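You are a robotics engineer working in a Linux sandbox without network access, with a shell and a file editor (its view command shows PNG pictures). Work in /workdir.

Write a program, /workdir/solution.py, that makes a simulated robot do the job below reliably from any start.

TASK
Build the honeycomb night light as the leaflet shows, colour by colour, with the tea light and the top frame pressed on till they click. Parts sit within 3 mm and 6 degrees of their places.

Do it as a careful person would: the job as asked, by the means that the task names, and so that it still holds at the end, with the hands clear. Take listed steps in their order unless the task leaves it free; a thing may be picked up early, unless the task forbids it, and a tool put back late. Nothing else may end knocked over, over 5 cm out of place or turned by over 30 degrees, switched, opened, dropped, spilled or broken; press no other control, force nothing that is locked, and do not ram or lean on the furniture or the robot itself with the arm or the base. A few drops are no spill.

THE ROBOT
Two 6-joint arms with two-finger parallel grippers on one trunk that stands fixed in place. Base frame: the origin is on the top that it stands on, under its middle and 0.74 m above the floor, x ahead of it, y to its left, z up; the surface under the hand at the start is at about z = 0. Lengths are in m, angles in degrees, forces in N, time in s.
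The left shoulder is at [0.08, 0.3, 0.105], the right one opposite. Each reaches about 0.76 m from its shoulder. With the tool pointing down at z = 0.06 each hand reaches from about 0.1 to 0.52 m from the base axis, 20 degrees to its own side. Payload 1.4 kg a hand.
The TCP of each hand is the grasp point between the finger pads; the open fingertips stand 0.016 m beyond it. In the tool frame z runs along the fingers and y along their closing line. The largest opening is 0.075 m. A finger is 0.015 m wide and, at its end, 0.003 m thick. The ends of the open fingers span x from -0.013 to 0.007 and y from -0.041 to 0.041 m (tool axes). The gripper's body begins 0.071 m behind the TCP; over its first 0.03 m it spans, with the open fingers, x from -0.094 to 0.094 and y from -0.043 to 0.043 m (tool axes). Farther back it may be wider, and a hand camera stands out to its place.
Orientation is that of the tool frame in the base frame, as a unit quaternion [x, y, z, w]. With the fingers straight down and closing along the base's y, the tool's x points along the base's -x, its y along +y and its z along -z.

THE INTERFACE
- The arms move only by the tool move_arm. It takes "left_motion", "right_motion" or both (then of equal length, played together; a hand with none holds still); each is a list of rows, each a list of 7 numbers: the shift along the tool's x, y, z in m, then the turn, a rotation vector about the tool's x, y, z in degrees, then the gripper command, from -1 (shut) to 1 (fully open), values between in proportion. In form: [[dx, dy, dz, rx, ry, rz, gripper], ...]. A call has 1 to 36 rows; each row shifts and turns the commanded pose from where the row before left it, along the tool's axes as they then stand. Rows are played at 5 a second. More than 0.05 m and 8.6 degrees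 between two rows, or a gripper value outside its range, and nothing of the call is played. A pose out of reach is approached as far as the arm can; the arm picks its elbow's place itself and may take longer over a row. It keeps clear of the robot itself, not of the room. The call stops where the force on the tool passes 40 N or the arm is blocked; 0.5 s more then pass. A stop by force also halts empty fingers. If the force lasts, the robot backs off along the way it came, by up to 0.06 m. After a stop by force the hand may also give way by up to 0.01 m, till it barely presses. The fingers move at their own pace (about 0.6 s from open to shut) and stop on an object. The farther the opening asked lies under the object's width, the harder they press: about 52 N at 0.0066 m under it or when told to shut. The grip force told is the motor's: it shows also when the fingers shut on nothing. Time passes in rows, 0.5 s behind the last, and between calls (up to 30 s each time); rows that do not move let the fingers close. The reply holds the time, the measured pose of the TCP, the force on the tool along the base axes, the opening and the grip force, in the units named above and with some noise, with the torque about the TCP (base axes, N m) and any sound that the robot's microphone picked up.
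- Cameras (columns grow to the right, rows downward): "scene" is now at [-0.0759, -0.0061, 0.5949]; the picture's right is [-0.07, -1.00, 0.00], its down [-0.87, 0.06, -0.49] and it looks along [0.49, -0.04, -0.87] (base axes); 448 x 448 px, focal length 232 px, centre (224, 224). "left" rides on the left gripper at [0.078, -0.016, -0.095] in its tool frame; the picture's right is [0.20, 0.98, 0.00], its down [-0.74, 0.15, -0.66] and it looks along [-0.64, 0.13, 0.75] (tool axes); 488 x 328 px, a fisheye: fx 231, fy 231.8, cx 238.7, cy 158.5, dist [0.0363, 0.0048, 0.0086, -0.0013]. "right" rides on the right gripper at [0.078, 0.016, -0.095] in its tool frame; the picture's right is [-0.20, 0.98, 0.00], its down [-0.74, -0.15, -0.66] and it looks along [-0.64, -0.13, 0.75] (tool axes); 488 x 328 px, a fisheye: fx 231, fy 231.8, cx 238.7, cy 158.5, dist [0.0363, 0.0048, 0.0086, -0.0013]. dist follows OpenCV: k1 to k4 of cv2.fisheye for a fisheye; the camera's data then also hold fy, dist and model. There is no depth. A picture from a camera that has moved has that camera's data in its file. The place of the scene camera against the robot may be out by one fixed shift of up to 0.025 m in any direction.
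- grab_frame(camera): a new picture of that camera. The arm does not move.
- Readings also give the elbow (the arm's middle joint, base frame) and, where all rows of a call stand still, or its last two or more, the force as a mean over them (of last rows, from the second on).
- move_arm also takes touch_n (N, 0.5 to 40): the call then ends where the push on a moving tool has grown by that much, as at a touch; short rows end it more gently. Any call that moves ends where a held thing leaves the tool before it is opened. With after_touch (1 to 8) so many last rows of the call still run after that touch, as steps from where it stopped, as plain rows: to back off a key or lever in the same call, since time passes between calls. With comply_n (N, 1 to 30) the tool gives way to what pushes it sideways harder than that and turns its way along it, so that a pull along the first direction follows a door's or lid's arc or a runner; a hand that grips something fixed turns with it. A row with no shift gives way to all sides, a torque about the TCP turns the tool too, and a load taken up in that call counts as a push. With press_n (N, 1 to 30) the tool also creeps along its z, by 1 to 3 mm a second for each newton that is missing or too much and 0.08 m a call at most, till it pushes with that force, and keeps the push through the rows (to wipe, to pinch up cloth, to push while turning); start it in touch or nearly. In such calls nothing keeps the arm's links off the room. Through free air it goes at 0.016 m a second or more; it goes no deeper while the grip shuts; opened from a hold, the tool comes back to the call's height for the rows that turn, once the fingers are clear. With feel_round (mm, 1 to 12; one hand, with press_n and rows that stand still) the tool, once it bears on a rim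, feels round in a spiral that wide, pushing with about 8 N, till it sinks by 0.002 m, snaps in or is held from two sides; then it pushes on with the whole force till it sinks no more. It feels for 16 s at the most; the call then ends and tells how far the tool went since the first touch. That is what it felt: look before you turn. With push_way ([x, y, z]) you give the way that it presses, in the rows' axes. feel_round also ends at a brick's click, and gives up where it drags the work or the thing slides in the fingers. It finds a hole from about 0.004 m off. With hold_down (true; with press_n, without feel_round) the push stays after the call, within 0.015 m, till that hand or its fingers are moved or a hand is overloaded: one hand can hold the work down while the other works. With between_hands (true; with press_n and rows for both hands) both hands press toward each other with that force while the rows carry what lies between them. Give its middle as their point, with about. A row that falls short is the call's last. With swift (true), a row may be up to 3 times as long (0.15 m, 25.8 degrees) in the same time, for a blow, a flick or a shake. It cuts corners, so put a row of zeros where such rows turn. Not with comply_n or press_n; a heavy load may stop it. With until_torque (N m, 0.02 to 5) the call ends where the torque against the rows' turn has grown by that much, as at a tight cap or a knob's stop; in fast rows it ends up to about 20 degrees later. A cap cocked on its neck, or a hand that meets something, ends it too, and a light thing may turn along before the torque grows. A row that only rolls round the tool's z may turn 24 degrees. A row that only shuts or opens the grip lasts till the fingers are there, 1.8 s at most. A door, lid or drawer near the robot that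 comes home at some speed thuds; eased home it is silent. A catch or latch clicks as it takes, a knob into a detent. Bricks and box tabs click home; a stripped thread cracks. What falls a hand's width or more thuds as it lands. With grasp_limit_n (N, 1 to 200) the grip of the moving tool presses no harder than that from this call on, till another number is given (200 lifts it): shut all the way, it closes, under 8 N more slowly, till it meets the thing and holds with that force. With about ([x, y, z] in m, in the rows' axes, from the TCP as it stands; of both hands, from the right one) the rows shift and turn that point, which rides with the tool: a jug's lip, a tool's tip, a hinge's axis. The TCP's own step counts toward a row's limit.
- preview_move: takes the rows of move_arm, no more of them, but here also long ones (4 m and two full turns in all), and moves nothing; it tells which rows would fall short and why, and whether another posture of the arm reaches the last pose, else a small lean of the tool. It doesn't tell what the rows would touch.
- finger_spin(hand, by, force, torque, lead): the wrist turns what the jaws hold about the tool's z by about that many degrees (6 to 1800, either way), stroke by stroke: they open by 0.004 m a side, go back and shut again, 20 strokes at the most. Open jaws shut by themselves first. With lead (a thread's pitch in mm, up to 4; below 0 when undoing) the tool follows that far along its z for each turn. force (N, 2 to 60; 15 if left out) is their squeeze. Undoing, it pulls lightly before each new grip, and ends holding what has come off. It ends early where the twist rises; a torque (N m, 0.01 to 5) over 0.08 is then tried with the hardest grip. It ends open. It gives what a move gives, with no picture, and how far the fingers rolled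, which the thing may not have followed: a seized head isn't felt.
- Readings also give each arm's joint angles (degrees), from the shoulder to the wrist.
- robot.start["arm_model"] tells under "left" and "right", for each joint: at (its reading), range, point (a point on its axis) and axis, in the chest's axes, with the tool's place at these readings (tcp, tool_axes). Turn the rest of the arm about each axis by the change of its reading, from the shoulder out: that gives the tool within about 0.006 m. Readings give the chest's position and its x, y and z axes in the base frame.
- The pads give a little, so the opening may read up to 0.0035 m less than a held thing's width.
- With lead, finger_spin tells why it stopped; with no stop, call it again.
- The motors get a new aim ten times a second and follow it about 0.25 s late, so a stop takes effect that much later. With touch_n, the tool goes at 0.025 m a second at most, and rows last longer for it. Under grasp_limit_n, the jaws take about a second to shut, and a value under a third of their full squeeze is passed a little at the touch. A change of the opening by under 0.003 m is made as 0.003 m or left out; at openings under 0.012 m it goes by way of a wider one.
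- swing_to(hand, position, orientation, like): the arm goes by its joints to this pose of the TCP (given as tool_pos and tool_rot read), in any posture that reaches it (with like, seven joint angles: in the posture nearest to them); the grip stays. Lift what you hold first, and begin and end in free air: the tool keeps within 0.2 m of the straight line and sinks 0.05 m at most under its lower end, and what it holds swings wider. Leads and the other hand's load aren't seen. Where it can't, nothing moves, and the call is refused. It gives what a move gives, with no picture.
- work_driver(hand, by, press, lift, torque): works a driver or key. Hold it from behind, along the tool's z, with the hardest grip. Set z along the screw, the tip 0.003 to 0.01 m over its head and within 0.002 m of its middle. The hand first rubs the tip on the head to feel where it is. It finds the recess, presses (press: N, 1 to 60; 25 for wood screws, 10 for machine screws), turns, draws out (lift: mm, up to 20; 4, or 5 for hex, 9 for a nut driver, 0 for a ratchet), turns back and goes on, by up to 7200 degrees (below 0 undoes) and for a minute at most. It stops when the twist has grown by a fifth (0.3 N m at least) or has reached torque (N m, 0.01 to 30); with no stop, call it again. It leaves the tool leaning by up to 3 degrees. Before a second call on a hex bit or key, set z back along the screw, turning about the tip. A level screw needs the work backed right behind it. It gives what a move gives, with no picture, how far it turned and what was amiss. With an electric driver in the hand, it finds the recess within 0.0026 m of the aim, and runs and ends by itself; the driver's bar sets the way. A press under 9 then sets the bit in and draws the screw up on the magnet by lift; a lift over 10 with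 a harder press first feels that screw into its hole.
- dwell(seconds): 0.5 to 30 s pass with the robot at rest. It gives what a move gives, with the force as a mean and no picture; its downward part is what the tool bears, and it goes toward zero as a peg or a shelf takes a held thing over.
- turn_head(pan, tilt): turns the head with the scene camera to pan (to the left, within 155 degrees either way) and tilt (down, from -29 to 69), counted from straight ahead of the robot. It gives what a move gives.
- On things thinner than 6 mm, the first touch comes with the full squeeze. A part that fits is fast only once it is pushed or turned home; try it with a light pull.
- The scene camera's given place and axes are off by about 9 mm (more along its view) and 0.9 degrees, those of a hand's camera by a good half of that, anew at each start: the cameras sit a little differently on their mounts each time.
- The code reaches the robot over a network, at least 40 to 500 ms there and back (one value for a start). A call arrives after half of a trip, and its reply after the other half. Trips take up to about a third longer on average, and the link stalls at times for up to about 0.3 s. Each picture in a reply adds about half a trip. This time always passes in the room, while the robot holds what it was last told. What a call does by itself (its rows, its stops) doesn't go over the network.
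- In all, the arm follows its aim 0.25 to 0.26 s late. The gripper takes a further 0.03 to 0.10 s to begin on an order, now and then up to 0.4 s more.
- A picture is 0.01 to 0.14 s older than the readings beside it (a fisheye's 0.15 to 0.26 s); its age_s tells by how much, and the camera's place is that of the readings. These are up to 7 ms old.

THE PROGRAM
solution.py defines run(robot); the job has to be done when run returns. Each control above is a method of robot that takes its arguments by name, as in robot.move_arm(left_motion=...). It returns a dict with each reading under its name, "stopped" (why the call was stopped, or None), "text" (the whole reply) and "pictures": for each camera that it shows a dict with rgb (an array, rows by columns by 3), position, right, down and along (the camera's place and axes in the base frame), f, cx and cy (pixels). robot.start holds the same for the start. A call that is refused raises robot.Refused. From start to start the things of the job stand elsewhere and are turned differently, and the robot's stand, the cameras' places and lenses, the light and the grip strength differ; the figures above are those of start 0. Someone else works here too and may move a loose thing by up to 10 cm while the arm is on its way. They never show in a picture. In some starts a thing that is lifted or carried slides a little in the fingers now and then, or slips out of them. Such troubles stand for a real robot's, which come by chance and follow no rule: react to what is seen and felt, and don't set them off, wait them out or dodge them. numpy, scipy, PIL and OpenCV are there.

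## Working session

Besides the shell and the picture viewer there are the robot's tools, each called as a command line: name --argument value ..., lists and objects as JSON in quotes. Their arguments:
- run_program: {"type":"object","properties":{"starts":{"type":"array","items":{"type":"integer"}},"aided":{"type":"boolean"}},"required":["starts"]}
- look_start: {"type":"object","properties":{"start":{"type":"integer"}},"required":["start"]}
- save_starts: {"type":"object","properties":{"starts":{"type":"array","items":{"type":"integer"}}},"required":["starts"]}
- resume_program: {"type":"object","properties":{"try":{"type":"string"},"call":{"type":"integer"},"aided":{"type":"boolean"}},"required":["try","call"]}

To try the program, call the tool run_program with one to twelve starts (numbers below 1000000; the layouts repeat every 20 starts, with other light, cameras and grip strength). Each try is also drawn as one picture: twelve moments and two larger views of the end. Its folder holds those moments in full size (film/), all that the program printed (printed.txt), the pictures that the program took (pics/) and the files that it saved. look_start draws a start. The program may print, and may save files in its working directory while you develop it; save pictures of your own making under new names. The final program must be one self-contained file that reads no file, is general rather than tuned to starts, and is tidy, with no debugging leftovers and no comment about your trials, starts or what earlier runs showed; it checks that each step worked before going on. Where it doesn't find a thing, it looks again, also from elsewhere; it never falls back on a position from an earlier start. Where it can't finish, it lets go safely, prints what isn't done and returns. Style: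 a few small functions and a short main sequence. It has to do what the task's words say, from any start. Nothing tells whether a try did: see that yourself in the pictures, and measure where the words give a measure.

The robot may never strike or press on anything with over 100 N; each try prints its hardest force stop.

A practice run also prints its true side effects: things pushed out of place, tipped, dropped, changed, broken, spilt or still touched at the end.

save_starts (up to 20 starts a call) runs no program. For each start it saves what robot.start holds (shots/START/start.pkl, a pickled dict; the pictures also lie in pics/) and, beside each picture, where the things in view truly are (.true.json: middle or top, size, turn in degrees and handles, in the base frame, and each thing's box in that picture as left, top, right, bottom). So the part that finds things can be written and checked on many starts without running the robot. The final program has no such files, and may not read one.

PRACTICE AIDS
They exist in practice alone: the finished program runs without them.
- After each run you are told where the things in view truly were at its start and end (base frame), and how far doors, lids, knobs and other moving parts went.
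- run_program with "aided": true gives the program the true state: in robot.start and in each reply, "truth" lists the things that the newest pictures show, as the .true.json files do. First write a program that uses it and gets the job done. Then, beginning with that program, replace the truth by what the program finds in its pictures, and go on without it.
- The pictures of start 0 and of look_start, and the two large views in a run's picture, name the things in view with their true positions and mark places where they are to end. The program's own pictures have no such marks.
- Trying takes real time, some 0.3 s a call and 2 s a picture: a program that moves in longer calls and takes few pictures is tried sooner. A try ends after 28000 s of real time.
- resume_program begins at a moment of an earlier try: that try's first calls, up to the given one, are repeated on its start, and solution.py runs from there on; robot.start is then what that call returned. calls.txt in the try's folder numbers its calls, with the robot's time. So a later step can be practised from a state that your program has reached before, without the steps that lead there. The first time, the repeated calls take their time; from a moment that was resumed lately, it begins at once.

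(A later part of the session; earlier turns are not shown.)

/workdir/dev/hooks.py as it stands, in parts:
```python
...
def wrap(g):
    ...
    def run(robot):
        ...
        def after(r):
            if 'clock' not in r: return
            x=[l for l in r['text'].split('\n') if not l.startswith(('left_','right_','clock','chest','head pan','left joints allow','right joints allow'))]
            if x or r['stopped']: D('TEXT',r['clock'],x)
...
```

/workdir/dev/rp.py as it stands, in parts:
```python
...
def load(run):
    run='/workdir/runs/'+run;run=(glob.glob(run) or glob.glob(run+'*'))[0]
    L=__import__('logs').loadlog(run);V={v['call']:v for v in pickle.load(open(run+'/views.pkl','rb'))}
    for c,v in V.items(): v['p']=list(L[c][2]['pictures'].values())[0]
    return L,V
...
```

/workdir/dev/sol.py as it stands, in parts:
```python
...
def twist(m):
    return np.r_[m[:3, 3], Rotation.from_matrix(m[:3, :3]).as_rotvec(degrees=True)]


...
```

```bash
cd /workdir && grep -E "SLIP|TROUBLE|TEXT" runs/022_*/dbg.txt | grep -v snap | grep -v start79 | cut -c1-220; PYTHONPATH=dev python3 dev/moves.py 022_start68 | grep -i plate | head -30
```

```text
runs/022_start65/dbg.txt:#36 TROUBLE the light part is not where it was seen
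runs/022_start68/dbg.txt:#36 TROUBLE the light part is not where it was seen
runs/022_start68/dbg.txt:#43 TROUBLE the light part is not where it was seen
runs/022_start68/dbg.txt:#96 TEXT 184.6 ['stops so far: 1', 'stopped in row 1 (left hand): the arm was blocked (hand on something outside); the commanded pose is now the measured one']
runs/022_start68/dbg.txt:#96 TROUBLE the left arm stopped: stopped in row 1 (left hand): the arm was blocked (hand on something outside); the commanded pose is now the measured one
runs/022_start68/dbg.txt:#97 TEXT 185.8 ['stops so far: 1']
runs/022_start68/dbg.txt:#98 TEXT 188.1 ['stops so far: 1']
runs/022_start68/dbg.txt:#99 TEXT 192.5 ['stops so far: 1']
runs/022_start68/dbg.txt:#100 TEXT 193.4 ['stops so far: 1']
runs/022_start68/dbg.txt:#101 TEXT 198.0 ['stops so far: 1']
runs/022_start68/dbg.txt:#103 TEXT 200.3 ['stops so far: 1']
runs/022_start68/dbg.txt:#104 TEXT 202.9 ['stops so far: 1']
runs/022_start68/dbg.txt:#106 TEXT 204.8 ['stops so far: 1']
runs/022_start68/dbg.txt:#107 TEXT 205.9 ['stops so far: 1']
runs/022_start68/dbg.txt:#108 TEXT 207.8 ['stops so far: 1']
runs/022_start68/dbg.txt:#109 TEXT 209.6 ['stops so far: 1']
runs/022_start68/dbg.txt:#110 TEXT 211.3 ['stops so far: 1']
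runs/022_start68/dbg.txt:#111 TEXT 212.3 ['stops so far: 1']
runs/022_start68/dbg.txt:#112 TEXT 213.2 ['stops so far: 1']
runs/022_start68/dbg.txt:#113 TEXT 214.1 ['stops so far: 1']
runs/022_start68/dbg.txt:#114 TEXT 215.1 ['stops so far: 1']
runs/022_start68/dbg.txt:#116 TEXT 217.2 ['stops so far: 1']
runs/022_start68/dbg.txt:#117 TEXT 219.9 ['stops so far: 1']
runs/022_start68/dbg.txt:#119 TEXT 225.5 ['stops so far: 1']
runs/022_start68/dbg.txt:#120 TEXT 226.4 ['stops so far: 1']
runs/022_start68/dbg.txt:#122 TEXT 231.4 ['stops so far: 1']
runs/022_start68/dbg.txt:#123 TROUBLE the blue part is not where it was seen
runs/022_start68/dbg.txt:#124 TEXT 233.4 ['stops so far: 1']
runs/022_start68/dbg.txt:#125 TEXT 235.3 ['stops so far: 1']
runs/022_start68/dbg.txt:#126 TEXT 239.3 ['stops so far: 1']
runs/022_start68/dbg.txt:#127 TEXT 240.2 ['stops so far: 1']
runs/022_start68/dbg.txt:#129 TEXT 245.2 ['stops so far: 1']
runs/022_start68/dbg.txt:#130 TROUBLE the blue part is not where it was seen
runs/022_start68/dbg.txt:#131 TEXT 247.3 ['stops so far: 1']
runs/022_start68/dbg.txt:#132 TEXT 249.0 ['stops so far: 1']
runs/022_start68/dbg.txt:#133 TEXT 253.0 ['stops so far: 1']
runs/022_start68/dbg.txt:#134 TEXT 253.9 ['stops so far: 1']
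runs/022_start68/dbg.txt:#136 TEXT 258.6 ['stops so far: 1']
runs/022_start68/dbg.txt:#138 TEXT 266.6 ['stops so far: 1']
runs/022_start68/dbg.txt:#139 TEXT 267.6 ['stops so far: 1']
runs/022_start68/dbg.txt:#140 TEXT 272.1 ['stops so far: 1']
runs/022_start68/dbg.txt:#142 TEXT 275.9 ['stops so far: 1']
runs/022_start68/dbg.txt:#144 TEXT 278.6 ['stops so far: 1']
runs/022_start68/dbg.txt:#146 TEXT 281.7 ['stops so far: 1']
runs/022_start68/dbg.txt:#147 TEXT 282.8 ['stops so far: 1']
runs/022_start68/dbg.txt:#149 TEXT 285.3 ['stops so far: 1']
runs/022_start68/dbg.txt:#151 TEXT 292.4 ['stops so far: 1']
runs/022_start68/dbg.txt:#153 TEXT 295.7 ['stops so far: 1']
runs/022_start68/dbg.txt:#155 TEXT 299.3 ['stops so far: 1']
runs/022_start68/dbg.txt:#157 TEXT 304.0 ['stops so far: 1']
runs/022_start68/dbg.txt:#158 TEXT 305.1 ['stops so far: 1']
runs/022_start68/dbg.txt:#159 TEXT 307.9 ['stops so far: 1']
runs/022_start68/dbg.txt:#161 TEXT 315.7 ['stops so far: 1']
runs/022_start68/dbg.txt:#162 TEXT 316.6 ['stops so far: 1']
runs/022_start68/dbg.txt:#164 TEXT 321.5 ['stops so far: 1']
runs/022_start68/dbg.txt:#165 TROUBLE the blue part is not where it was seen
runs/022_start68/dbg.txt:#166 TEXT 325.7 ['stops so far: 1']
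runs/022_start68/dbg.txt:#167 TEXT 327.4 ['stops so far: 1']
runs/022_start68/dbg.txt:#168 TEXT 331.6 ['stops so far: 1']
runs/022_start68/dbg.txt:#169 TEXT 332.5 ['stops so far: 1']
runs/022_start68/dbg.txt:#171 TEXT 337.2 ['stops so far: 1']
runs/022_start68/dbg.txt:#172 TROUBLE the blue part is not where it was seen
runs/022_start68/dbg.txt:#173 TEXT 339.2 ['stops so far: 1']
runs/022_start68/dbg.txt:#174 TEXT 341.1 ['stops so far: 1']
runs/022_start68/dbg.txt:#175 TEXT 345.3 ['stops so far: 1']
runs/022_start68/dbg.txt:#176 TEXT 346.2 ['stops so far: 1']
runs/022_start68/dbg.txt:#178 TEXT 350.0 ['stops so far: 1']
runs/022_start68/dbg.txt:#180 TEXT 354.4 ['stops so far: 1']
runs/022_start68/dbg.txt:#181 TEXT 355.3 ['stops so far: 1']
runs/022_start68/dbg.txt:#182 TEXT 358.9 ['stops so far: 1']
runs/022_start68/dbg.txt:#184 TEXT 362.2 ['stops so far: 1']
runs/022_start68/dbg.txt:#186 TEXT 364.7 ['stops so far: 1']
runs/022_start68/dbg.txt:#188 TEXT 366.6 ['stops so far: 1']
runs/022_start68/dbg.txt:#189 TEXT 368.3 ['stops so far: 1']
runs/022_start68/dbg.txt:#190 TEXT 369.4 ['stops so far: 1']
runs/022_start68/dbg.txt:#192 TEXT 371.9 ['stops so far: 1']
runs/022_start68/dbg.txt:#194 TEXT 377.0 ['stops so far: 1']
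runs/022_start68/dbg.txt:#196 TEXT 379.5 ['stops so far: 1']
runs/022_start68/dbg.txt:#198 TEXT 381.4 ['stops so far: 1']
runs/022_start68/dbg.txt:#199 TEXT 382.5 ['stops so far: 1']
runs/022_start68/dbg.txt:#200 TEXT 383.6 ['stops so far: 1']
runs/022_start68/dbg.txt:#201 TEXT 384.8 ['stops so far: 1']
runs/022_start68/dbg.txt:#202 TEXT 385.9 ['stops so far: 1']
runs/022_start68/dbg.txt:#203 TEXT 387.1 ['stops so far: 1']
runs/022_start68/dbg.txt:#204 TEXT 388.2 ['stops so far: 1']
runs/022_start68/dbg.txt:#206 TEXT 391.3 ['stops so far: 1']
runs/022_start68/dbg.txt:#208 TEXT 395.2 ['stops so far: 1']
runs/022_start68/dbg.txt:#209 TEXT 396.3 ['stops so far: 1']
runs/022_start68/dbg.txt:#210 TEXT 399.1 ['stops so far: 1']
runs/022_start68/dbg.txt:#212 TEXT 404.5 ['stops so far: 1']
runs/022_start68/dbg.txt:#213 TEXT 405.4 ['stops so far: 1']
runs/022_start68/dbg.txt:#215 TEXT 410.1 ['stops so far: 1']
runs/022_start68/dbg.txt:#216 TROUBLE the blue part is not where it was seen
runs/022_start68/dbg.txt:#217 TEXT 414.2 ['stops so far: 1']
runs/022_start68/dbg.txt:#218 TEXT 416.1 ['stops so far: 1']
runs/022_start68/dbg.txt:#219 TEXT 420.3 ['stops so far: 1']
runs/022_start68/dbg.txt:#220 TEXT 421.2 ['stops so far: 1']
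runs/022_start68/dbg.txt:#222 TEXT 425.9 ['stops so far: 1']
runs/022_start68/dbg.txt:#223 TROUBLE the blue part is not where it was seen
runs/022_start68/dbg.txt:#224 TEXT 427.8 ['stops so far: 1']
runs/022_start68/dbg.txt:#225 TEXT 429.8 ['stops so far: 1']
runs/022_start68/dbg.txt:#226 TEXT 433.9 ['stops so far: 1']
runs/022_start68/dbg.txt:#227 TEXT 434.9 ['stops so far: 1']
runs/022_start68/dbg.txt:#229 TEXT 439.3 ['stops so far: 1']
runs/022_start68/dbg.txt:#231 TEXT 446.4 ['stops so far: 1']
runs/022_start68/dbg.txt:#232 TEXT 447.3 ['stops so far: 1']
runs/022_start68/dbg.txt:#233 TEXT 451.8 ['stops so far: 1']
runs/022_start68/dbg.txt:#235 TEXT 455.1 ['stops so far: 1']
runs/022_start68/dbg.txt:#237 TEXT 457.9 ['stops so far: 1']
runs/022_start68/dbg.txt:#239 TEXT 460.3 ['stops so far: 1']
runs/022_start68/dbg.txt:#240 TEXT 461.5 ['stops so far: 1']
runs/022_start68/dbg.txt:#242 TEXT 464.0 ['stops so far: 1']
runs/022_start68/dbg.txt:#244 TEXT 468.5 ['stops so far: 1']
runs/022_start68/dbg.txt:#246 TEXT 471.5 ['stops so far: 1']
runs/022_start68/dbg.txt:#248 TEXT 473.4 ['stops so far: 1']
runs/022_start68/dbg.txt:#249 TEXT 474.5 ['stops so far: 1']
runs/022_start68/dbg.txt:#250 TEXT 475.7 ['stops so far: 1']
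runs/022_start68/dbg.txt:#251 TEXT 476.8 ['stops so far: 1']
runs/022_start68/dbg.txt:#253 TEXT 480.1 ['stops so far: 1']
runs/022_start68/dbg.txt:#254 TEXT 481.7 ['stops so far: 1']
runs/022_start68/dbg.txt:#256 TEXT 485.6 ['stops so far: 1']
runs/022_start68/dbg.txt:#257 TEXT 486.7 ['stops so far: 1']
runs/022_start68/dbg.txt:#258 TEXT 489.5 ['stops so far: 1']
runs/022_start68/dbg.txt:#260 TEXT 495.1 ['stops so far: 1']
runs/022_start68/dbg.txt:#261 TEXT 496.0 ['stops so far: 1']
runs/022_start68/dbg.txt:#263 TEXT 500.7 ['stops so far: 1']
runs/022_start68/dbg.txt:#264 TROUBLE the green part is not where it was seen
runs/022_start68/dbg.txt:#265 TEXT 502.6 ['stops so far: 1']
runs/022_start68/dbg.txt:#266 TEXT 504.6 ['stops so far: 1']
runs/022_start68/dbg.txt:#267 TEXT 508.6 ['stops so far: 1']
runs/022_start68/dbg.txt:#268 TEXT 509.5 ['stops so far: 1']
runs/022_start68/dbg.txt:#270 TEXT 514.3 ['stops so far: 1']
runs/022_start68/dbg.txt:#271 TROUBLE the green part is not where it was seen
runs/022_start68/dbg.txt:#272 TEXT 516.3 ['stops so far: 1']
runs/022_start68/dbg.txt:#273 TEXT 518.2 ['stops so far: 1']
runs/022_start68/dbg.txt:#274 TEXT 522.2 ['stops so far: 1']
runs/022_start68/dbg.txt:#275 TEXT 523.1 ['stops so far: 1']
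runs/022_start68/dbg.txt:#277 TEXT 527.7 ['stops so far: 1']
runs/022_start68/dbg.txt:#279 TEXT 532.6 ['stops so far: 1']
runs/022_start68/dbg.txt:#280 TEXT 533.5 ['stops so far: 1']
runs/022_start68/dbg.txt:#281 TEXT 538.0 ['stops so far: 1']
runs/022_start68/dbg.txt:#283 TEXT 541.1 ['stops so far: 1']
runs/022_start68/dbg.txt:#285 TEXT 543.6 ['stops so far: 1']
runs/022_start68/dbg.txt:#287 TEXT 545.5 ['stops so far: 1']
runs/022_start68/dbg.txt:#288 TEXT 546.7 ['stops so far: 1']
runs/022_start68/dbg.txt:#289 TEXT 548.4 ['stops so far: 1']
runs/022_start68/dbg.txt:#290 TEXT 549.5 ['stops so far: 1']
runs/022_start68/dbg.txt:#292 TEXT 552.0 ['stops so far: 1']
runs/022_start68/dbg.txt:#294 TEXT 558.7 ['stops so far: 1']
runs/022_start68/dbg.txt:#296 TEXT 561.2 ['stops so far: 1']
runs/022_start68/dbg.txt:#298 TEXT 563.3 ['stops so far: 1']
runs/022_start68/dbg.txt:#299 TEXT 564.4 ['stops so far: 1']
runs/022_start68/dbg.txt:#300 TEXT 565.5 ['stops so far: 1']
runs/022_start68/dbg.txt:#301 TEXT 566.7 ['stops so far: 1']
runs/022_start68/dbg.txt:#302 TEXT 567.8 ['stops so far: 1']
runs/022_start68/dbg.txt:#303 TEXT 569.0 ['stops so far: 1']
runs/022_start68/dbg.txt:#305 TEXT 571.9 ['stops so far: 1']
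runs/022_start68/dbg.txt:#307 TEXT 575.8 ['stops so far: 1']
runs/022_start68/dbg.txt:#308 TEXT 577.0 ['stops so far: 1']
runs/022_start68/dbg.txt:#309 TEXT 579.6 ['stops so far: 1']
runs/022_start68/dbg.txt:#311 TEXT 587.2 ['stops so far: 1']
runs/022_start68/dbg.txt:#312 TEXT 588.1 ['stops so far: 1']
runs/022_start68/dbg.txt:#314 TEXT 592.5 ['stops so far: 1']
runs/022_start68/dbg.txt:#315 TROUBLE the green part is not where it was seen
runs/022_start68/dbg.txt:#316 TEXT 594.4 ['stops so far: 1']
runs/022_start68/dbg.txt:#317 TEXT 596.2 ['stops so far: 1']
runs/022_start68/dbg.txt:#318 TEXT 599.7 ['stops so far: 1']
runs/022_start68/dbg.txt:#319 TEXT 600.6 ['stops so far: 1']
runs/022_start68/dbg.txt:#321 TEXT 605.6 ['stops so far: 1']
runs/022_start68/dbg.txt:#322 TROUBLE the green part is not where it was seen
runs/022_start68/dbg.txt:#323 TEXT 607.5 ['stops so far: 1']
runs/022_start68/dbg.txt:#324 TEXT 609.6 ['stops so far: 1']
runs/022_start68/dbg.txt:#325 TEXT 613.8 ['stops so far: 1']
runs/022_start68/dbg.txt:#326 TEXT 614.7 ['stops so far: 1']
runs/022_start68/dbg.txt:#328 TEXT 618.9 ['stops so far: 1']
runs/022_start68/dbg.txt:#330 TEXT 623.7 ['stops so far: 1']
runs/022_start68/dbg.txt:#331 TEXT 624.6 ['stops so far: 1']
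runs/022_start68/dbg.txt:#332 TEXT 629.0 ['stops so far: 1']
runs/022_start68/dbg.txt:#334 TEXT 632.0 ['stops so far: 1']
runs/022_start68/dbg.txt:#336 TEXT 634.7 ['stops so far: 1']
runs/022_start68/dbg.txt:#338 TEXT 637.4 ['stops so far: 1']
runs/022_start68/dbg.txt:#339 TEXT 638.5 ['stops so far: 1']
runs/022_start68/dbg.txt:#341 TEXT 641.1 ['stops so far: 1']
runs/022_start68/dbg.txt:#343 TEXT 646.8 ['stops so far: 1']
runs/022_start68/dbg.txt:#345 TEXT 649.3 ['stops so far: 1']
runs/022_start68/dbg.txt:#347 TEXT 651.3 ['stops so far: 1']
runs/022_start68/dbg.txt:#348 TEXT 652.4 ['stops so far: 1']
runs/022_start68/dbg.txt:#349 TEXT 653.5 ['stops so far: 1']
runs/022_start68/dbg.txt:#351 TEXT 655.5 ['stops so far: 1']
runs/022_start68/dbg.txt:#353 TEXT 658.6 ['stops so far: 1']
runs/022_start68/dbg.txt:#355 TEXT 662.2 ['stops so far: 1']
runs/022_start68/dbg.txt:#356 TEXT 663.3 ['stops so far: 1']
runs/022_start68/dbg.txt:#357 TEXT 665.9 ['stops so far: 1']
runs/022_start68/dbg.txt:#359 TEXT 671.1 ['stops so far: 1']
runs/022_start68/dbg.txt:#360 TEXT 672.1 ['stops so far: 1']
runs/022_start68/dbg.txt:#362 TEXT 677.0 ['stops so far: 1']
runs/022_start68/dbg.txt:#363 TROUBLE the green part is not where it was seen
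runs/022_start68/dbg.txt:#364 TEXT 681.7 ['stops so far: 1']
runs/022_start68/dbg.txt:#365 TEXT 683.5 ['stops so far: 1']
runs/022_start68/dbg.txt:#366 TEXT 687.6 ['stops so far: 1']
runs/022_start68/dbg.txt:#367 TEXT 688.5 ['stops so far: 1']
runs/022_start68/dbg.txt:#369 TEXT 693.5 ['stops so far: 1']
runs/022_start68/dbg.txt:#370 TROUBLE the green part is not where it was seen
runs/022_start68/dbg.txt:#371 TEXT 698.0 ['stops so far: 1']
runs/022_start68/dbg.txt:#372 TEXT 699.8 ['stops so far: 1']
runs/022_start68/dbg.txt:#373 TEXT 703.9 ['stops so far: 1']
runs/022_start68/dbg.txt:#374 TEXT 704.8 ['stops so far: 1']
runs/022_start68/dbg.txt:#376 TEXT 709.5 ['stops so far: 1']
runs/022_start68/dbg.txt:#378 TEXT 714.7 ['stops so far: 1']
runs/022_start68/dbg.txt:#379 TEXT 715.6 ['stops so far: 1']
runs/022_start68/dbg.txt:#380 TEXT 719.8 ['stops so far: 1']
runs/022_start68/dbg.txt:#382 TEXT 722.8 ['stops so far: 1']
runs/022_start68/dbg.txt:#384 TEXT 725.6 ['stops so far: 1']
runs/022_start68/dbg.txt:#386 TEXT 728.3 ['stops so far: 1']
runs/022_start68/dbg.txt:#387 TEXT 729.4 ['stops so far: 1']
runs/022_start68/dbg.txt:#389 TEXT 731.9 ['stops so far: 1']
runs/022_start68/dbg.txt:#391 TEXT 737.4 ['stops so far: 1']
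runs/022_start68/dbg.txt:#393 TEXT 739.9 ['stops so far: 1']
runs/022_start68/dbg.txt:#395 TEXT 742.0 ['stops so far: 1']
runs/022_start68/dbg.txt:#396 TEXT 743.2 ['stops so far: 1']
runs/022_start68/dbg.txt:#397 TEXT 744.5 ['stops so far: 1']
runs/022_start68/dbg.txt:#398 TEXT 745.6 ['stops so far: 1']
runs/022_start68/dbg.txt:#399 TEXT 746.8 ['stops so far: 1']
runs/022_start68/dbg.txt:#400 TEXT 748.0 ['stops so far: 1']
runs/022_start68/dbg.txt:#401 TEXT 749.1 ['stops so far: 1']
runs/022_start68/dbg.txt:#402 TEXT 750.2 ['stops so far: 1']
runs/022_start68/dbg.txt:#403 TEXT 751.4 ['stops so far: 1']
runs/022_start68/dbg.txt:#405 TEXT 754.5 ['stops so far: 1']
runs/022_start68/dbg.txt:#407 TEXT 758.2 ['stops so far: 1']
runs/022_start68/dbg.txt:#408 TEXT 759.3 ['stops so far: 1']
runs/022_start68/dbg.txt:#409 TEXT 761.9 ['stops so far: 1']
runs/022_start68/dbg.txt:#411 TEXT 767.5 ['stops so far: 1']
runs/022_start68/dbg.txt:#412 TEXT 768.4 ['stops so far: 1']
runs/022_start68/dbg.txt:#414 TEXT 773.1 ['stops so far: 1']
runs/022_start68/dbg.txt:#415 TROUBLE the yellow part is not where it was seen
runs/022_start68/dbg.txt:#416 TEXT 775.1 ['stops so far: 1']
runs/022_start68/dbg.txt:#417 TEXT 776.8 ['stops so far: 1']
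runs/022_start68/dbg.txt:#418 TEXT 780.6 ['stops so far: 1']
runs/022_start68/dbg.txt:#419 TEXT 781.5 ['stops so far: 1']
runs/022_start68/dbg.txt:#421 TEXT 786.2 ['stops so far: 1']
runs/022_start68/dbg.txt:#422 TROUBLE the yellow part is not where it was seen
runs/022_start68/dbg.txt:#423 TEXT 788.2 ['stops so far: 1']
runs/022_start68/dbg.txt:#424 TEXT 790.1 ['stops so far: 1']
runs/022_start68/dbg.txt:#425 TEXT 793.9 ['stops so far: 1']
runs/022_start68/dbg.txt:#426 TEXT 794.8 ['stops so far: 1']
runs/022_start68/dbg.txt:#428 TEXT 798.6 ['stops so far: 1']
runs/022_start68/dbg.txt:#430 TEXT 803.0 ['stops so far: 1']
runs/022_start68/dbg.txt:#431 TEXT 804.0 ['stops so far: 1']
runs/022_start68/dbg.txt:#432 TEXT 807.8 ['stops so far: 1']
runs/022_start68/dbg.txt:#434 TEXT 810.8 ['stops so far: 1']
runs/022_start68/dbg.txt:#436 TEXT 813.5 ['stops so far: 1']
runs/022_start68/dbg.txt:#438 TEXT 816.2 ['stops so far: 1']
runs/022_start68/dbg.txt:#439 TEXT 817.4 ['stops so far: 1']
runs/022_start68/dbg.txt:#441 TEXT 819.9 ['stops so far: 1']
runs/022_start68/dbg.txt:#443 TEXT 825.0 ['stops so far: 1']
runs/022_start68/dbg.txt:#445 TEXT 827.3 ['stops so far: 1']
runs/022_start68/dbg.txt:#447 TEXT 829.2 ['stops so far: 1']
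runs/022_start68/dbg.txt:#448 TEXT 830.3 ['stops so far: 1']
runs/022_start68/dbg.txt:#449 TEXT 831.5 ['stops so far: 1']
runs/022_start68/dbg.txt:#451 TEXT 834.6 ['stops so far: 1']
runs/022_start68/dbg.txt:#453 TEXT 837.9 ['stops so far: 1']
runs/022_start68/dbg.txt:#454 TEXT 839.0 ['stops so far: 1']
runs/022_start68/dbg.txt:#455 TEXT 841.4 ['stops so far: 1']
runs/022_start68/dbg.txt:#457 TEXT 846.6 ['stops so far: 1']
runs/022_start68/dbg.txt:#458 TEXT 847.5 ['stops so far: 1']
runs/022_start68/dbg.txt:#460 TEXT 852.3 ['stops so far: 1']
runs/022_start68/dbg.txt:#461 TROUBLE the yellow part is not where it was seen
runs/022_start68/dbg.txt:#462 TEXT 854.3 ['stops so far: 1']
runs/022_start68/dbg.txt:#463 TEXT 856.0 ['stops so far: 1']
runs/022_start68/dbg.txt:#464 TEXT 860.0 ['stops so far: 1']
runs/022_start68/dbg.txt:#465 TEXT 860.9 ['stops so far: 1']
runs/022_start68/dbg.txt:#467 TEXT 865.7 ['stops so far: 1']
runs/022_start68/dbg.txt:#468 TROUBLE the yellow part is not where it was seen
runs/022_start68/dbg.txt:#469 TEXT 868.1 ['stops so far: 1']
runs/022_start68/dbg.txt:#470 TEXT 869.9 ['stops so far: 1']
runs/022_start68/dbg.txt:#471 TEXT 873.8 ['stops so far: 1']
runs/022_start68/dbg.txt:#472 TEXT 874.8 ['stops so far: 1']
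runs/022_start68/dbg.txt:#474 TEXT 879.0 ['stops so far: 1']
runs/022_start68/dbg.txt:#476 TEXT 883.8 ['stops so far: 1']
runs/022_start68/dbg.txt:#477 TEXT 884.7 ['stops so far: 1']
runs/022_start68/dbg.txt:#478 TEXT 889.1 ['stops so far: 1']
runs/022_start68/dbg.txt:#480 TEXT 892.1 ['stops so far: 1']
runs/022_start68/dbg.txt:#482 TEXT 894.9 ['stops so far: 1']
runs/022_start68/dbg.txt:#484 TEXT 896.7 ['stops so far: 1']
runs/022_start68/dbg.txt:#485 TEXT 898.5 ['stops so far: 1']
runs/022_start68/dbg.txt:#486 TEXT 899.6 ['stops so far: 1']
runs/022_start68/dbg.txt:#488 TEXT 902.1 ['stops so far: 1']
runs/022_start68/dbg.txt:#490 TEXT 906.6 ['stops so far: 1']
runs/022_start68/dbg.txt:#492 TEXT 909.0 ['stops so far: 1']
runs/022_start68/dbg.txt:#494 TEXT 910.9 ['stops so far: 1']
runs/022_start68/dbg.txt:#496 TEXT 913.9 ['stops so far: 1']
runs/022_start68/dbg.txt:#498 TEXT 917.0 ['stops so far: 1']
runs/022_start68/dbg.txt:#499 TEXT 918.1 ['stops so far: 1']
runs/022_start68/dbg.txt:#500 TEXT 920.5 ['stops so far: 1']
runs/022_start68/dbg.txt:#502 TEXT 926.3 ['stops so far: 1']
runs/022_start68/dbg.txt:#503 TEXT 927.2 ['stops so far: 1']
runs/022_start68/dbg.txt:#505 TEXT 931.9 ['stops so far: 1']
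runs/022_start68/dbg.txt:#506 TROUBLE the yellow part is not where it was seen
runs/022_start68/dbg.txt:#507 TEXT 933.9 ['stops so far: 1']
runs/022_start68/dbg.txt:#508 TEXT 935.6 ['stops so far: 1']
runs/022_start68/dbg.txt:#509 TEXT 939.5 ['stops so far: 1']
runs/022_start68/dbg.txt:#510 TEXT 940.5 ['stops so far: 1']
runs/022_start68/dbg.txt:#512 TEXT 945.2 ['stops so far: 1']
runs/022_start68/dbg.txt:#513 TROUBLE the yellow part is not where it was seen
runs/022_start68/dbg.txt:#514 TEXT 947.1 ['stops so far: 1']
runs/022_start68/dbg.txt:#515 TEXT 949.0 ['stops so far: 1']
runs/022_start68/dbg.txt:#516 TEXT 953.0 ['stops so far: 1']
runs/022_start68/dbg.txt:#517 TEXT 954.0 ['stops so far: 1']
runs/022_start68/dbg.txt:#519 TEXT 958.2 ['stops so far: 1']
runs/022_start68/dbg.txt:#521 TEXT 965.3 ['stops so far: 1']
runs/022_start68/dbg.txt:#522 TEXT 966.2 ['stops so far: 1']
runs/022_start68/dbg.txt:#523 TEXT 970.5 ['stops so far: 1']
runs/022_start68/dbg.txt:#525 TEXT 973.8 ['stops so far: 1']
runs/022_start68/dbg.txt:#527 TEXT 976.5 ['stops so far: 1']
runs/022_start68/dbg.txt:#529 TEXT 978.7 ['stops so far: 1']
runs/022_start68/dbg.txt:#530 TEXT 979.9 ['stops so far: 1']
runs/022_start68/dbg.txt:#532 TEXT 982.4 ['stops so far: 1']
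runs/022_start68/dbg.txt:#534 TEXT 989.0 ['stops so far: 1']
runs/022_start68/dbg.txt:#536 TEXT 992.1 ['stops so far: 1']
runs/022_start68/dbg.txt:#538 TEXT 994.6 ['stops so far: 1']
runs/022_start68/dbg.txt:#539 TEXT 995.7 ['stops so far: 1']
runs/022_start68/dbg.txt:#541 TEXT 997.6 ['stops so far: 1']
runs/022_start68/dbg.txt:#542 TEXT 998.8 ['stops so far: 1']
runs/022_start68/dbg.txt:#543 TEXT 999.9 ['stops so far: 1']
runs/022_start68/dbg.txt:#544 TEXT 1001.0 ['stops so far: 1']
runs/022_start68/dbg.txt:#546 TEXT 1004.0 ['stops so far: 1']
runs/022_start68/dbg.txt:#547 TEXT 1005.7 ['stops so far: 1']
runs/022_start68/dbg.txt:#549 TEXT 1009.0 ['stops so far: 1']
runs/022_start68/dbg.txt:#550 TEXT 1010.1 ['stops so far: 1']
runs/022_start68/dbg.txt:#551 TEXT 1012.5 ['stops so far: 1']
runs/022_start68/dbg.txt:#553 TEXT 1020.3 ['stops so far: 1']
runs/022_start68/dbg.txt:#554 TEXT 1021.2 ['stops so far: 1']
runs/022_start68/dbg.txt:#556 TEXT 1026.3 ['stops so far: 1']
runs/022_start68/dbg.txt:#557 TROUBLE the red part is not where it was seen
runs/022_start68/dbg.txt:#558 TEXT 1028.3 ['stops so far: 1']
runs/022_start68/dbg.txt:#559 TEXT 1030.2 ['stops so far: 1']
runs/022_start68/dbg.txt:#560 TEXT 1034.4 ['stops so far: 1']
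runs/022_start68/dbg.txt:#561 TEXT 1035.3 ['stops so far: 1']
runs/022_start68/dbg.txt:#563 TEXT 1040.4 ['stops so far: 1']
runs/022_start68/dbg.txt:#564 TROUBLE the red part is not where it was seen
runs/022_start68/dbg.txt:#565 TEXT 1042.4 ['stops so far: 1']
runs/022_start68/dbg.txt:#566 TEXT 1044.3 ['stops so far: 1']
runs/022_start68/dbg.txt:#567 TEXT 1048.5 ['stops so far: 1']
runs/022_start68/dbg.txt:#568 TEXT 1049.4 ['stops so far: 1']
runs/022_start68/dbg.txt:#570 TEXT 1054.3 ['stops so far: 1']
runs/022_start68/dbg.txt:#572 TEXT 1062.2 ['stops so far: 1']
runs/022_start68/dbg.txt:#573 TEXT 1063.2 ['stops so far: 1']
runs/022_start68/dbg.txt:#574 TEXT 1068.2 ['stops so far: 1']
runs/022_start68/dbg.txt:#576 TEXT 1071.5 ['stops so far: 1']
runs/022_start68/dbg.txt:#578 TEXT 1074.2 ['stops so far: 1']
runs/022_start68/dbg.txt:#580 TEXT 1076.7 ['stops so far: 1']
runs/022_start68/dbg.txt:#581 TEXT 1077.8 ['stops so far: 1']
runs/022_start68/dbg.txt:#583 TEXT 1080.3 ['stops so far: 1']
runs/022_start68/dbg.txt:#585 TEXT 1085.4 ['stops so far: 1']
runs/022_start68/dbg.txt:#587 TEXT 1088.0 ['stops so far: 1']
runs/022_start68/dbg.txt:#589 TEXT 1090.0 ['stops so far: 1']
runs/022_start68/dbg.txt:#590 TEXT 1091.1 ['stops so far: 1']
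runs/022_start68/dbg.txt:#591 TEXT 1092.2 ['stops so far: 1']
runs/022_start68/dbg.txt:#593 TEXT 1095.2 ['stops so far: 1']
runs/022_start68/dbg.txt:#594 TEXT 1096.7 ['stops so far: 1']
runs/022_start68/dbg.txt:#596 TEXT 1099.4 ['stops so far: 1']
runs/022_start68/dbg.txt:#597 TEXT 1101.0 ['stops so far: 1']
runs/022_start68/dbg.txt:#598 TEXT 1103.2 ['stops so far: 1']
runs/022_start68/dbg.txt:#600 TEXT 1108.4 ['stops so far: 1']
runs/022_start68/dbg.txt:#601 TEXT 1109.3 ['stops so far: 1']
runs/022_start68/dbg.txt:#603 TEXT 1113.4 ['stops so far: 1']
runs/022_start68/dbg.txt:#604 TROUBLE the red part is not where it was seen
runs/022_start68/dbg.txt:#605 TEXT 1115.6 ['stops so far: 1']
runs/022_start68/dbg.txt:#606 TEXT 1117.3 ['stops so far: 1']
runs/022_start68/dbg.txt:#607 TEXT 1120.7 ['stops so far: 1']
runs/022_start68/dbg.txt:#608 TEXT 1121.6 ['stops so far: 1']
runs/022_start68/dbg.txt:#610 TEXT 1125.7 ['stops so far: 1']
runs/022_start68/dbg.txt:#611 TROUBLE the red part is not where it was seen
runs/022_start68/dbg.txt:#612 TEXT 1127.7 ['stops so far: 1']
runs/022_start68/dbg.txt:#613 TEXT 1129.4 ['stops so far: 1']
runs/022_start68/dbg.txt:#614 TEXT 1132.8 ['stops so far: 1']
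runs/022_start68/dbg.txt:#615 TEXT 1133.7 ['stops so far: 1']
runs/022_start68/dbg.txt:#617 TEXT 1138.5 ['stops so far: 1']
runs/022_start68/dbg.txt:#619 TEXT 1143.9 ['stops so far: 1']
runs/022_start68/dbg.txt:#620 TEXT 1144.9 ['stops so far: 1']
runs/022_start68/dbg.txt:#621 TEXT 1149.6 ['stops so far: 1']
runs/022_start68/dbg.txt:#623 TEXT 1152.6 ['stops so far: 1']
runs/022_start68/dbg.txt:#625 TEXT 1155.3 ['stops so far: 1']
runs/022_start68/dbg.txt:#627 TEXT 1158.0 ['stops so far: 1']
runs/022_start68/dbg.txt:#628 TEXT 1159.2 ['stops so far: 1']
runs/022_start68/dbg.txt:#630 TEXT 1161.7 ['stops so far: 1']
runs/022_start68/dbg.txt:#632 TEXT 1168.6 ['stops so far: 1']
runs/022_start68/dbg.txt:#634 TEXT 1171.2 ['stops so far: 1']
runs/022_start68/dbg.txt:#636 TEXT 1173.1 ['stops so far: 1']
runs/022_start68/dbg.txt:#637 TEXT 1174.3 ['stops so far: 1']
runs/022_start68/dbg.txt:#638 TEXT 1175.4 ['stops so far: 1']
runs/022_start68/dbg.txt:#639 TEXT 1176.6 ['stops so far: 1']
runs/022_start68/dbg.txt:#640 TEXT 1177.7 ['stops so far: 1']
runs/022_start68/dbg.txt:#642 TEXT 1181.2 ['stops so far: 1']
runs/022_start68/dbg.txt:#644 TEXT 1184.2 ['stops so far: 1']
runs/022_start68/dbg.txt:#645 TEXT 1185.3 ['stops so far: 1']
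runs/022_start68/dbg.txt:#646 TEXT 1187.7 ['stops so far: 1']
runs/022_start68/dbg.txt:#648 TEXT 1195.5 ['stops so far: 1']
runs/022_start68/dbg.txt:#649 TEXT 1196.5 ['stops so far: 1']
runs/022_start68/dbg.txt:#650 TROUBLE the left arm cannot take the red part to its place
runs/022_start68/dbg.txt:#651 TROUBLE the left arm cannot take the red part to its place
runs/022_start68/dbg.txt:#653 TEXT 1201.5 ['stops so far: 1']
runs/022_start68/dbg.txt:#655 TEXT 1206.1 ['stops so far: 1']
runs/022_start68/dbg.txt:#656 TEXT 1207.0 ['stops so far: 1']
runs/022_start68/dbg.txt:#656 TROUBLE the left arm cannot take the red part to its place
runs/022_start68/dbg.txt:#657 TROUBLE the left arm cannot take the red part to its place
runs/022_start68/dbg.txt:#658 TROUBLE the left arm cannot take the red part to its place
runs/022_start68/dbg.txt:#660 TEXT 1212.2 ['stops so far: 1']
runs/022_start68/dbg.txt:#662 TEXT 1216.8 ['stops so far: 1']
runs/022_start68/dbg.txt:#663 TEXT 1217.7 ['stops so far: 1']
runs/022_start68/dbg.txt:#663 TROUBLE the left arm cannot take the red part to its place
runs/022_start68/dbg.txt:#664 TROUBLE the left arm cannot take the red part to its place
runs/022_start68/dbg.txt:#665 TROUBLE the left arm cannot take the red part to its place
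runs/022_start68/dbg.txt:#667 TEXT 1223.0 ['stops so far: 1']
runs/022_start68/dbg.txt:#669 TEXT 1227.6 ['stops so far: 1']
runs/022_start68/dbg.txt:#670 TEXT 1228.6 ['stops so far: 1']
runs/022_start68/dbg.txt:#670 TROUBLE the left arm cannot take the red part to its place
runs/022_start68/dbg.txt:#671 TROUBLE the left arm cannot take the red part to its place
8 16.6 dowelled hexagon plate [355 -44  51 -88   0] -> [415 -12  51 -91   0]  [[0.2, 0.7, -0.2]]
```

```bash
cd /workdir && sed -i "s/'left joints allow','right joints allow'/'left joints allow','right joints allow','stops so far'/" dev/hooks.py && cat dev/rp.py && cat > dev/t17.py <<'E'
from rp import *
import sys
run,a,b=sys.argv[1],int(sys.argv[2]),int(sys.argv[3])
L=pickle.load(open(f'/workdir/runs/{run}/log.pkl','rb'));V=pickle.load(open(f'/workdir/runs/{run}/views.pkl','rb'))
for i in range(a,b+1):
    n,k,r=L[i]
    arm='left' if ('left_motion' in k or k.get('camera')=='left' or k.get('hand')=='left') else 'right'
    if 'clock' in r and arm+'_tool_pos' in r: print(i,n,len(k.get(arm+'_motion',[])),r['clock'],np.array(r[arm+'_tool_pos'])*1000,np.delete(r[arm+'_joint angles'],2),r[arm+'_force'],r[arm+'_finger_gap'])
    else: print(i,n,k)
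    for v in V:
        if v['call']==i and 'hand' in v: print('    hand',S.twist(v['hand']),'before',S.twist(v['before']))
E
PYTHONPATH=dev python3 dev/t17.py 022_start79 54 66; PYTHONPATH=dev python3 dev/t17.py 022_start68 88 98; grep -v "stops so far" runs/022_start68/dbg.txt | sed -n 1,75p | cut -c1-150 | grep -v track
```

```text
import sol as S, pickle, glob, numpy as np, cv2
from numpy.linalg import inv,norm
from vis0 import draw,tile
np.set_printoptions(precision=2,suppress=True,linewidth=190,floatmode='fixed',sign=' ')
def load(run):
    run='/workdir/runs/'+run;run=(glob.glob(run) or glob.glob(run+'*'))[0]
    L=__import__('logs').loadlog(run);V={v['call']:v for v in pickle.load(open(run+'/views.pkl','rb'))}
    for c,v in V.items(): v['p']=list(L[c][2]['pictures'].values())[0]
    return L,V
def view(v): return S.View(v['p'],v['camera'].copy())
def fingers(v): return S.Part('f',v['hand'],S.finger_shape(v['gap']))
#7 tips left [ 4.16 -0.19 -3.60] 0.23504810456074504
#9 look left True jump [  3.77  17.58   4.72]
#9 measure plate [60.74 59.71 -0.00  0.01  0.01 -2.58] [(227, 93)]
#11 measure plate [60.70 59.37 -0.00 -0.00 -0.00 -2.55] [(206, 96)]
#13 measure plate [61.04 59.83 -0.00  0.00  0.01 -2.54] [(175, 94)]
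#17 left errors [ 3.25 -9.85  0.25 -0.00  0.06 -2.63 -0.56 -0.71  0.06 -0.39  2.69 -0.24 -2.36 -0.39  0.35  0.32  0.07 -0.08]
#21 tips right [ 5.65  1.32 -3.50] 0.9555956279674829
#23 look right True jump [ 6.25  8.34  9.41]
#23 measure plate [60.82 39.29  0.00 -0.00 -0.01 -2.47] [(199, 91)]
#25 measure plate [60.52 39.38  0.00 -0.00 -0.01 -2.37] [(190, 94)]
#27 measure plate [60.90 38.97  0.00 -0.00 -0.01 -2.38] [(196, 91)]
#31 right errors [ 4.30  0.53  0.15 -0.07  0.03 -2.86  1.59 -0.44 -0.79 -2.97  1.86 -2.12 -1.54  0.43  0.37 -0.52 -0.38  0.21]
#34 scene light [(0.76, [42.0, 396.0])]
#34 costs [[3.0]] 0 0
#36 TROUBLE the light part is not where it was seen
#41 scene light [(0.76, [42.0, 396.0])]
#41 costs [[3.0]] 0 0
#43 TROUBLE the light part is not where it was seen
#48 scene light [(0.69, [42.0, 396.0])]
#56 measure light [-20.18 365.10  -0.00   0.00  -0.00 -11.20] [(25, 100)]
#58 costs [[1.0]] 0 0
#60 measure light [-20.03 364.93  -0.00   0.00  -0.00   0.54] [(60, 100)]
#60 plan left lean 7 52.0 heading -29 -0
#66     steer 2 [ 0.88  0.06  0.00]
#69   closed gap 35.1 [ 0.23 -0.68 -0.07  0.48 -0.08  1.47]
#71   lifted [-0.10 -0.04 14.01]
#73     plate 0.94 [61.11 59.59 -2.58]
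#73   over [ 0.39 -1.68 70.58 -6.65 -2.31 -0.32]
#75     plate 0.93 [61.04 59.55 -2.65]
#75   hover 0.2 [-0.10 -0.28  1.39 -0.52  0.05  0.33]
#77     plate 0.93 [59.81 59.40 -2.70]
#77   dipped [ 2.22 -0.70 -4.18 -0.11 -0.99  2.52]
#80     plate 0.96 [59.84 59.43 -2.68]
#80   seated 0.81 [ 0.03 -0.00  1.26  0.20  0.78  0.00] [-1.18 -0.45 -0.14]
#84     steer 1 [-0.95  0.16  0.00]
#96 TROUBLE the left arm stopped: stopped in row 1 (left hand): the arm was blocked (hand on something outside); the commanded pose is now the measure
#102     plate 0.96 [59.56 59.53 -2.73]
#102   seated 0.71 [ 0.04 -0.00  0.94 -0.04  0.46  0.00] [-1.46 -0.37 -0.19]
#107     steer 2 [ 0.08  0.05  0.00]
#115    press True 20 [-2.5, 2.8, 15.8] [ 0.06  0.69 -3.98]
#118     plate 0.94 [59.58 59.61 -2.74]
#118   seated 0.77 [-0.03 -0.03  0.07  0.60 -0.11 -0.01] [-1.45 -0.28 -0.21]
#121 scene blue [(0.99, [4.0, 236.0]), (0.96, [116.0, 334.0]), (0.94, [114.0, -68.0])]
#121 costs [[26.0, 2.0, 9.0], [26.0, 2.0, 9.0], [22.0, 9.0, 5.0]] 0 1
#123 measure blue [-58.24 205.10   7.00  -0.00  -0.00   0.10] [(21, 100), (14, 79)]
#123 TROUBLE the blue part is not where it was seen
#128 scene blue [(0.99, [4.0, 236.0]), (0.95, [116.0, 336.0]), (0.94, [114.0, -68.0])]
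#128 costs [[26.0, 2.0, 9.0], [26.0, 2.0, 9.0], [22.0, 9.0, 5.0]] 0 1
#130 measure blue [-58.19 205.19   7.00  -0.00  -0.00  -0.03] [(23, 96), (14, 79)]
#130 TROUBLE the blue part is not where it was seen
#135 scene blue [(0.99, [4.0, 236.0]), (0.95, [116.0, 334.0]), (0.94, [114.0, -68.0])]
#137 measure blue [-58.14 205.21   7.00  -0.00  -0.00  -0.07] [(30, 79), (23, 67)]
#137 measure blue [ -77.44  216.01   73.75 -102.74   -8.90   -6.70] [(30, 100), (29, 95), (27, 100), (27, 100), (27, 100), (27, 100), (27, 100), (27, 
#139 costs [[1.0, 1.0, 1.0]] 0 0
#141 measure blue [-58.10 205.10   7.00  -0.00   0.00  -0.16] [(50, 100), (17, 58)]
#141 plan left lean 31 31.0 heading -0 -90
#145     steer 0 [ 1.03 -0.35  0.01]
#148   closed gap 14.8 [-0.14 -0.57 -1.00  0.06  0.15  0.11]
#150   lifted [ 0.30 -0.27 15.44]
#152     plate 0.88 [59.63 59.58 -2.65]
#152   over [-2.52  0.37 70.05  0.55  0.69  0.56]Traceback (most recent call last):
  File "/workdir/dev/t17.py", line 1, in <module>
    from rp import *
  File "/workdir/dev/rp.py", line 1, in <module>
    import sol as S, pickle, glob, numpy as np, cv2
  File "/workdir/dev/sol.py", line 10, in <module>
    import cv2
ModuleNotFoundError: No module named 'cv2'
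Traceback (most recent call last):
  File "/workdir/dev/t17.py", line 1, in <module>
    from rp import *
  File "/workdir/dev/rp.py", line 1, in <module>
    import sol as S, pickle, glob, numpy as np, cv2
  File "/workdir/dev/sol.py", line 10, in <module>
    import cv2
ModuleNotFoundError: No module named 'cv2'
```

```bash
cd /workdir && echo $PYTHONPATH; cat dev/logs.py; sed -i "s#^L=pickle.load.*#L,V=load(run);V=list(V.values())#" dev/t17.py; python3 dev/t17.py 022_start79 54 66; python3 dev/t17.py 022_start68 80 98
```

```text
import pickle,glob,cv2
class Pic(dict):
    def __getitem__(s,k): return cv2.imread(dict.__getitem__(s,'file'))[...,::-1].copy() if k=='rgb' else dict.__getitem__(s,k)
def loadlog(run):
    L=pickle.load(open(run+'/log.pkl','rb'))
    F=iter(sorted((f for f in glob.glob(run+'/pics/*.png') if '/000_' not in f),key=lambda f:int(f.split('/')[-1].split('_')[0])))
    for n,k,r in L[1:]:
        for c,p in list((r.get('pictures') or {}).items()):
            if p['rgb'] is None:
                f=next(F);assert c in f;r['pictures'][c]=Pic(p,file=f)
    return L
54 grab_frame {'camera': 'left', 'tag': '', 'real': 1.702897548675537}
    hand [-20.20 -10.72  18.65  -3.45  -4.94 -63.75] before [-19.85 -10.67  19.01  -3.40  -4.90 -63.71]
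55 move_arm 2 102.4 [349.40 -83.50  62.90] [ 53.80  45.90  53.80  65.60  89.50 -11.60] [0.7, 0.0, -1.6] 0.0452
56 move_arm 9 104.8 [349.60 -82.30 147.80] [ 53.80  43.00  39.80  76.60  89.70 -11.70] [-2.1, 1.9, -0.7] 0.0452
57 grab_frame {'camera': 'left', 'tag': '', 'real': 1.2770557403564453}
    hand [-19.94 -10.78 100.27  -5.32 -10.89 -63.64] before [-18.51 -11.72  99.53  -5.42 -10.70 -63.73]
58 move_arm 4 106.6 [349.60 -80.80 131.10] [ 54.00  44.20  41.50  76.00  90.60 -11.40] [1.0, -0.2, -0.1] 0.0212
59 move_arm 9 109.0 [356.50 -92.40  78.50] [ 54.10  52.80  37.90  75.40  90.40 -11.50] [1.6, -3.5, 2.3] 0.0212
60 grab_frame {'camera': 'left', 'tag': '', 'real': 1.8550055027008057}
    hand [-13.04 -16.30  33.11  -2.26  -4.71 -63.60] before [-14.29 -18.13  34.95  -2.12  -4.65 -63.80]
61 move_arm 2 110.4 [360.20 -97.80  86.60] [ 54.00  52.60  36.50  75.00  90.20 -11.50] [1.3, -2.6, 0.9] 0.0212
62 move_arm 8 112.6 [362.50 -99.20  79.40] [ 53.90  53.50  36.40  74.40  90.30 -11.50] [-0.8, 0.7, 0.9] 0.0212
63 move_arm 5 114.1 [ 362.90 -100.90   79.10] [ 54.00  53.80  36.00  74.20  90.20 -11.50] [-1.4, 0.7, 2.1] 0.0212
64 move_arm 5 115.8 [ 363.80 -102.00   79.30] [ 54.00  53.80  35.90  73.90  90.20 -11.50] [-1.6, 1.8, -0.5] 0.0212
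65 move_arm 1 116.5 [ 364.00 -103.10   78.40] [ 54.00  54.30  35.20  74.20  90.10 -11.50] [0.9, -2.7, 7.0] 0.0212
66 move_arm 1 117.3 [ 364.30 -103.00   77.50] [ 53.90  54.10  35.80  73.80  90.00 -11.50] [-0.9, 0.5, 4.9] 0.0212
80 grab_frame {'camera': 'left', 'tag': '', 'real': 1.52864670753479}
    hand [ 60.30  58.68  89.76  -5.16 -12.72  -0.51] before [ 60.97  59.23  89.64  -5.26 -12.64  -0.49]
81 move_arm 5 165.6 [412.40  -6.90 123.20] [ 36.30  47.30  38.20  83.30  86.10  38.50] [-3.7, 2.7, -1.0] 0.0211
82 move_arm 9 168.2 [415.30 -11.00  69.30] [ 36.60  54.00  38.50  81.70  86.30  38.60] [1.5, -2.2, 0.4] 0.0211
83 grab_frame {'camera': 'left', 'tag': '', 'real': 1.591977596282959}
    hand [62.16 57.30 35.26 -4.59 -4.49 -1.04] before [61.78 57.17 35.34 -4.46 -4.54 -0.99]
84 move_arm 2 170.1 [412.80  -9.50  69.40] [ 36.60  54.00  38.50  82.50  86.30  38.60] [-0.4, -0.1, -0.8] 0.0211
85 move_arm 6 172.0 [413.20  -8.50  67.00] [ 36.50  54.20  38.60  82.40  86.30  38.60] [4.0, -3.0, 4.1] 0.0211
86 move_arm 5 173.7 [412.90  -8.80  66.90] [ 36.50  54.30  38.60  82.40  86.30  38.60] [2.6, -2.0, 3.6] 0.0211
87 move_arm 5 175.5 [412.70  -8.40  66.60] [ 36.50  54.30  38.60  82.50  86.30  38.60] [2.3, -2.4, 4.1] 0.0211
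88 move_arm 1 176.4 [411.60  -8.80  65.70] [ 36.60  54.20  39.00  82.30  86.30  38.60] [-0.7, 0.4, 4.9] 0.0211
89 move_arm 1 177.4 [411.70  -8.20  65.10] [ 36.60  54.20  39.10  82.30  86.40  38.60] [2.2, -1.5, 6.6] 0.0211
90 move_arm 1 178.4 [411.80  -8.20  64.20] [ 36.60  54.30  39.20  82.20  86.50  38.60] [-1.6, 2.2, 9.1] 0.0211
91 move_arm 1 179.3 [412.00  -7.70  63.60] [ 36.60  54.30  39.20  82.20  86.50  38.60] [0.4, 0.1, 13.0] 0.0211
92 move_arm 1 180.3 [412.30  -7.30  62.80] [ 36.50  54.30  39.30  82.10  86.60  38.60] [0.6, -0.1, 17.5] 0.0211
93 move_arm 1 181.3 [412.20  -7.10  62.10] [ 36.50  54.50  39.20  82.20  86.60  38.60] [-1.5, 1.1, 20.2] 0.0211
94 move_arm 1 182.2 [411.40  -6.70  60.30] [ 36.60  54.50  39.60  82.20  86.60  38.60] [-0.7, 0.2, 23.6] 0.0211
95 move_arm 1 183.2 [410.80  -6.60  57.10] [ 36.60  54.90  39.70  82.10  86.60  38.50] [-2.3, 2.7, 27.1] 0.0211
96 move_arm 1 184.6 [411.70  -8.10  65.00] [ 36.50  54.50  38.60  82.70  86.30  38.60] [1.2, -0.3, 7.3] 0.0211
97 move_arm 2 185.8 [411.80  -9.20  66.00] [ 36.50  54.30  38.80  82.40  85.90  38.60] [5.3, -4.3, 7.3] 0.0308
98 move_arm 8 188.1 [412.10  -8.40 114.20] [ 36.30  47.70  39.70  82.30  85.60  38.40] [-1.1, -0.7, -0.7] 0.0308
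```

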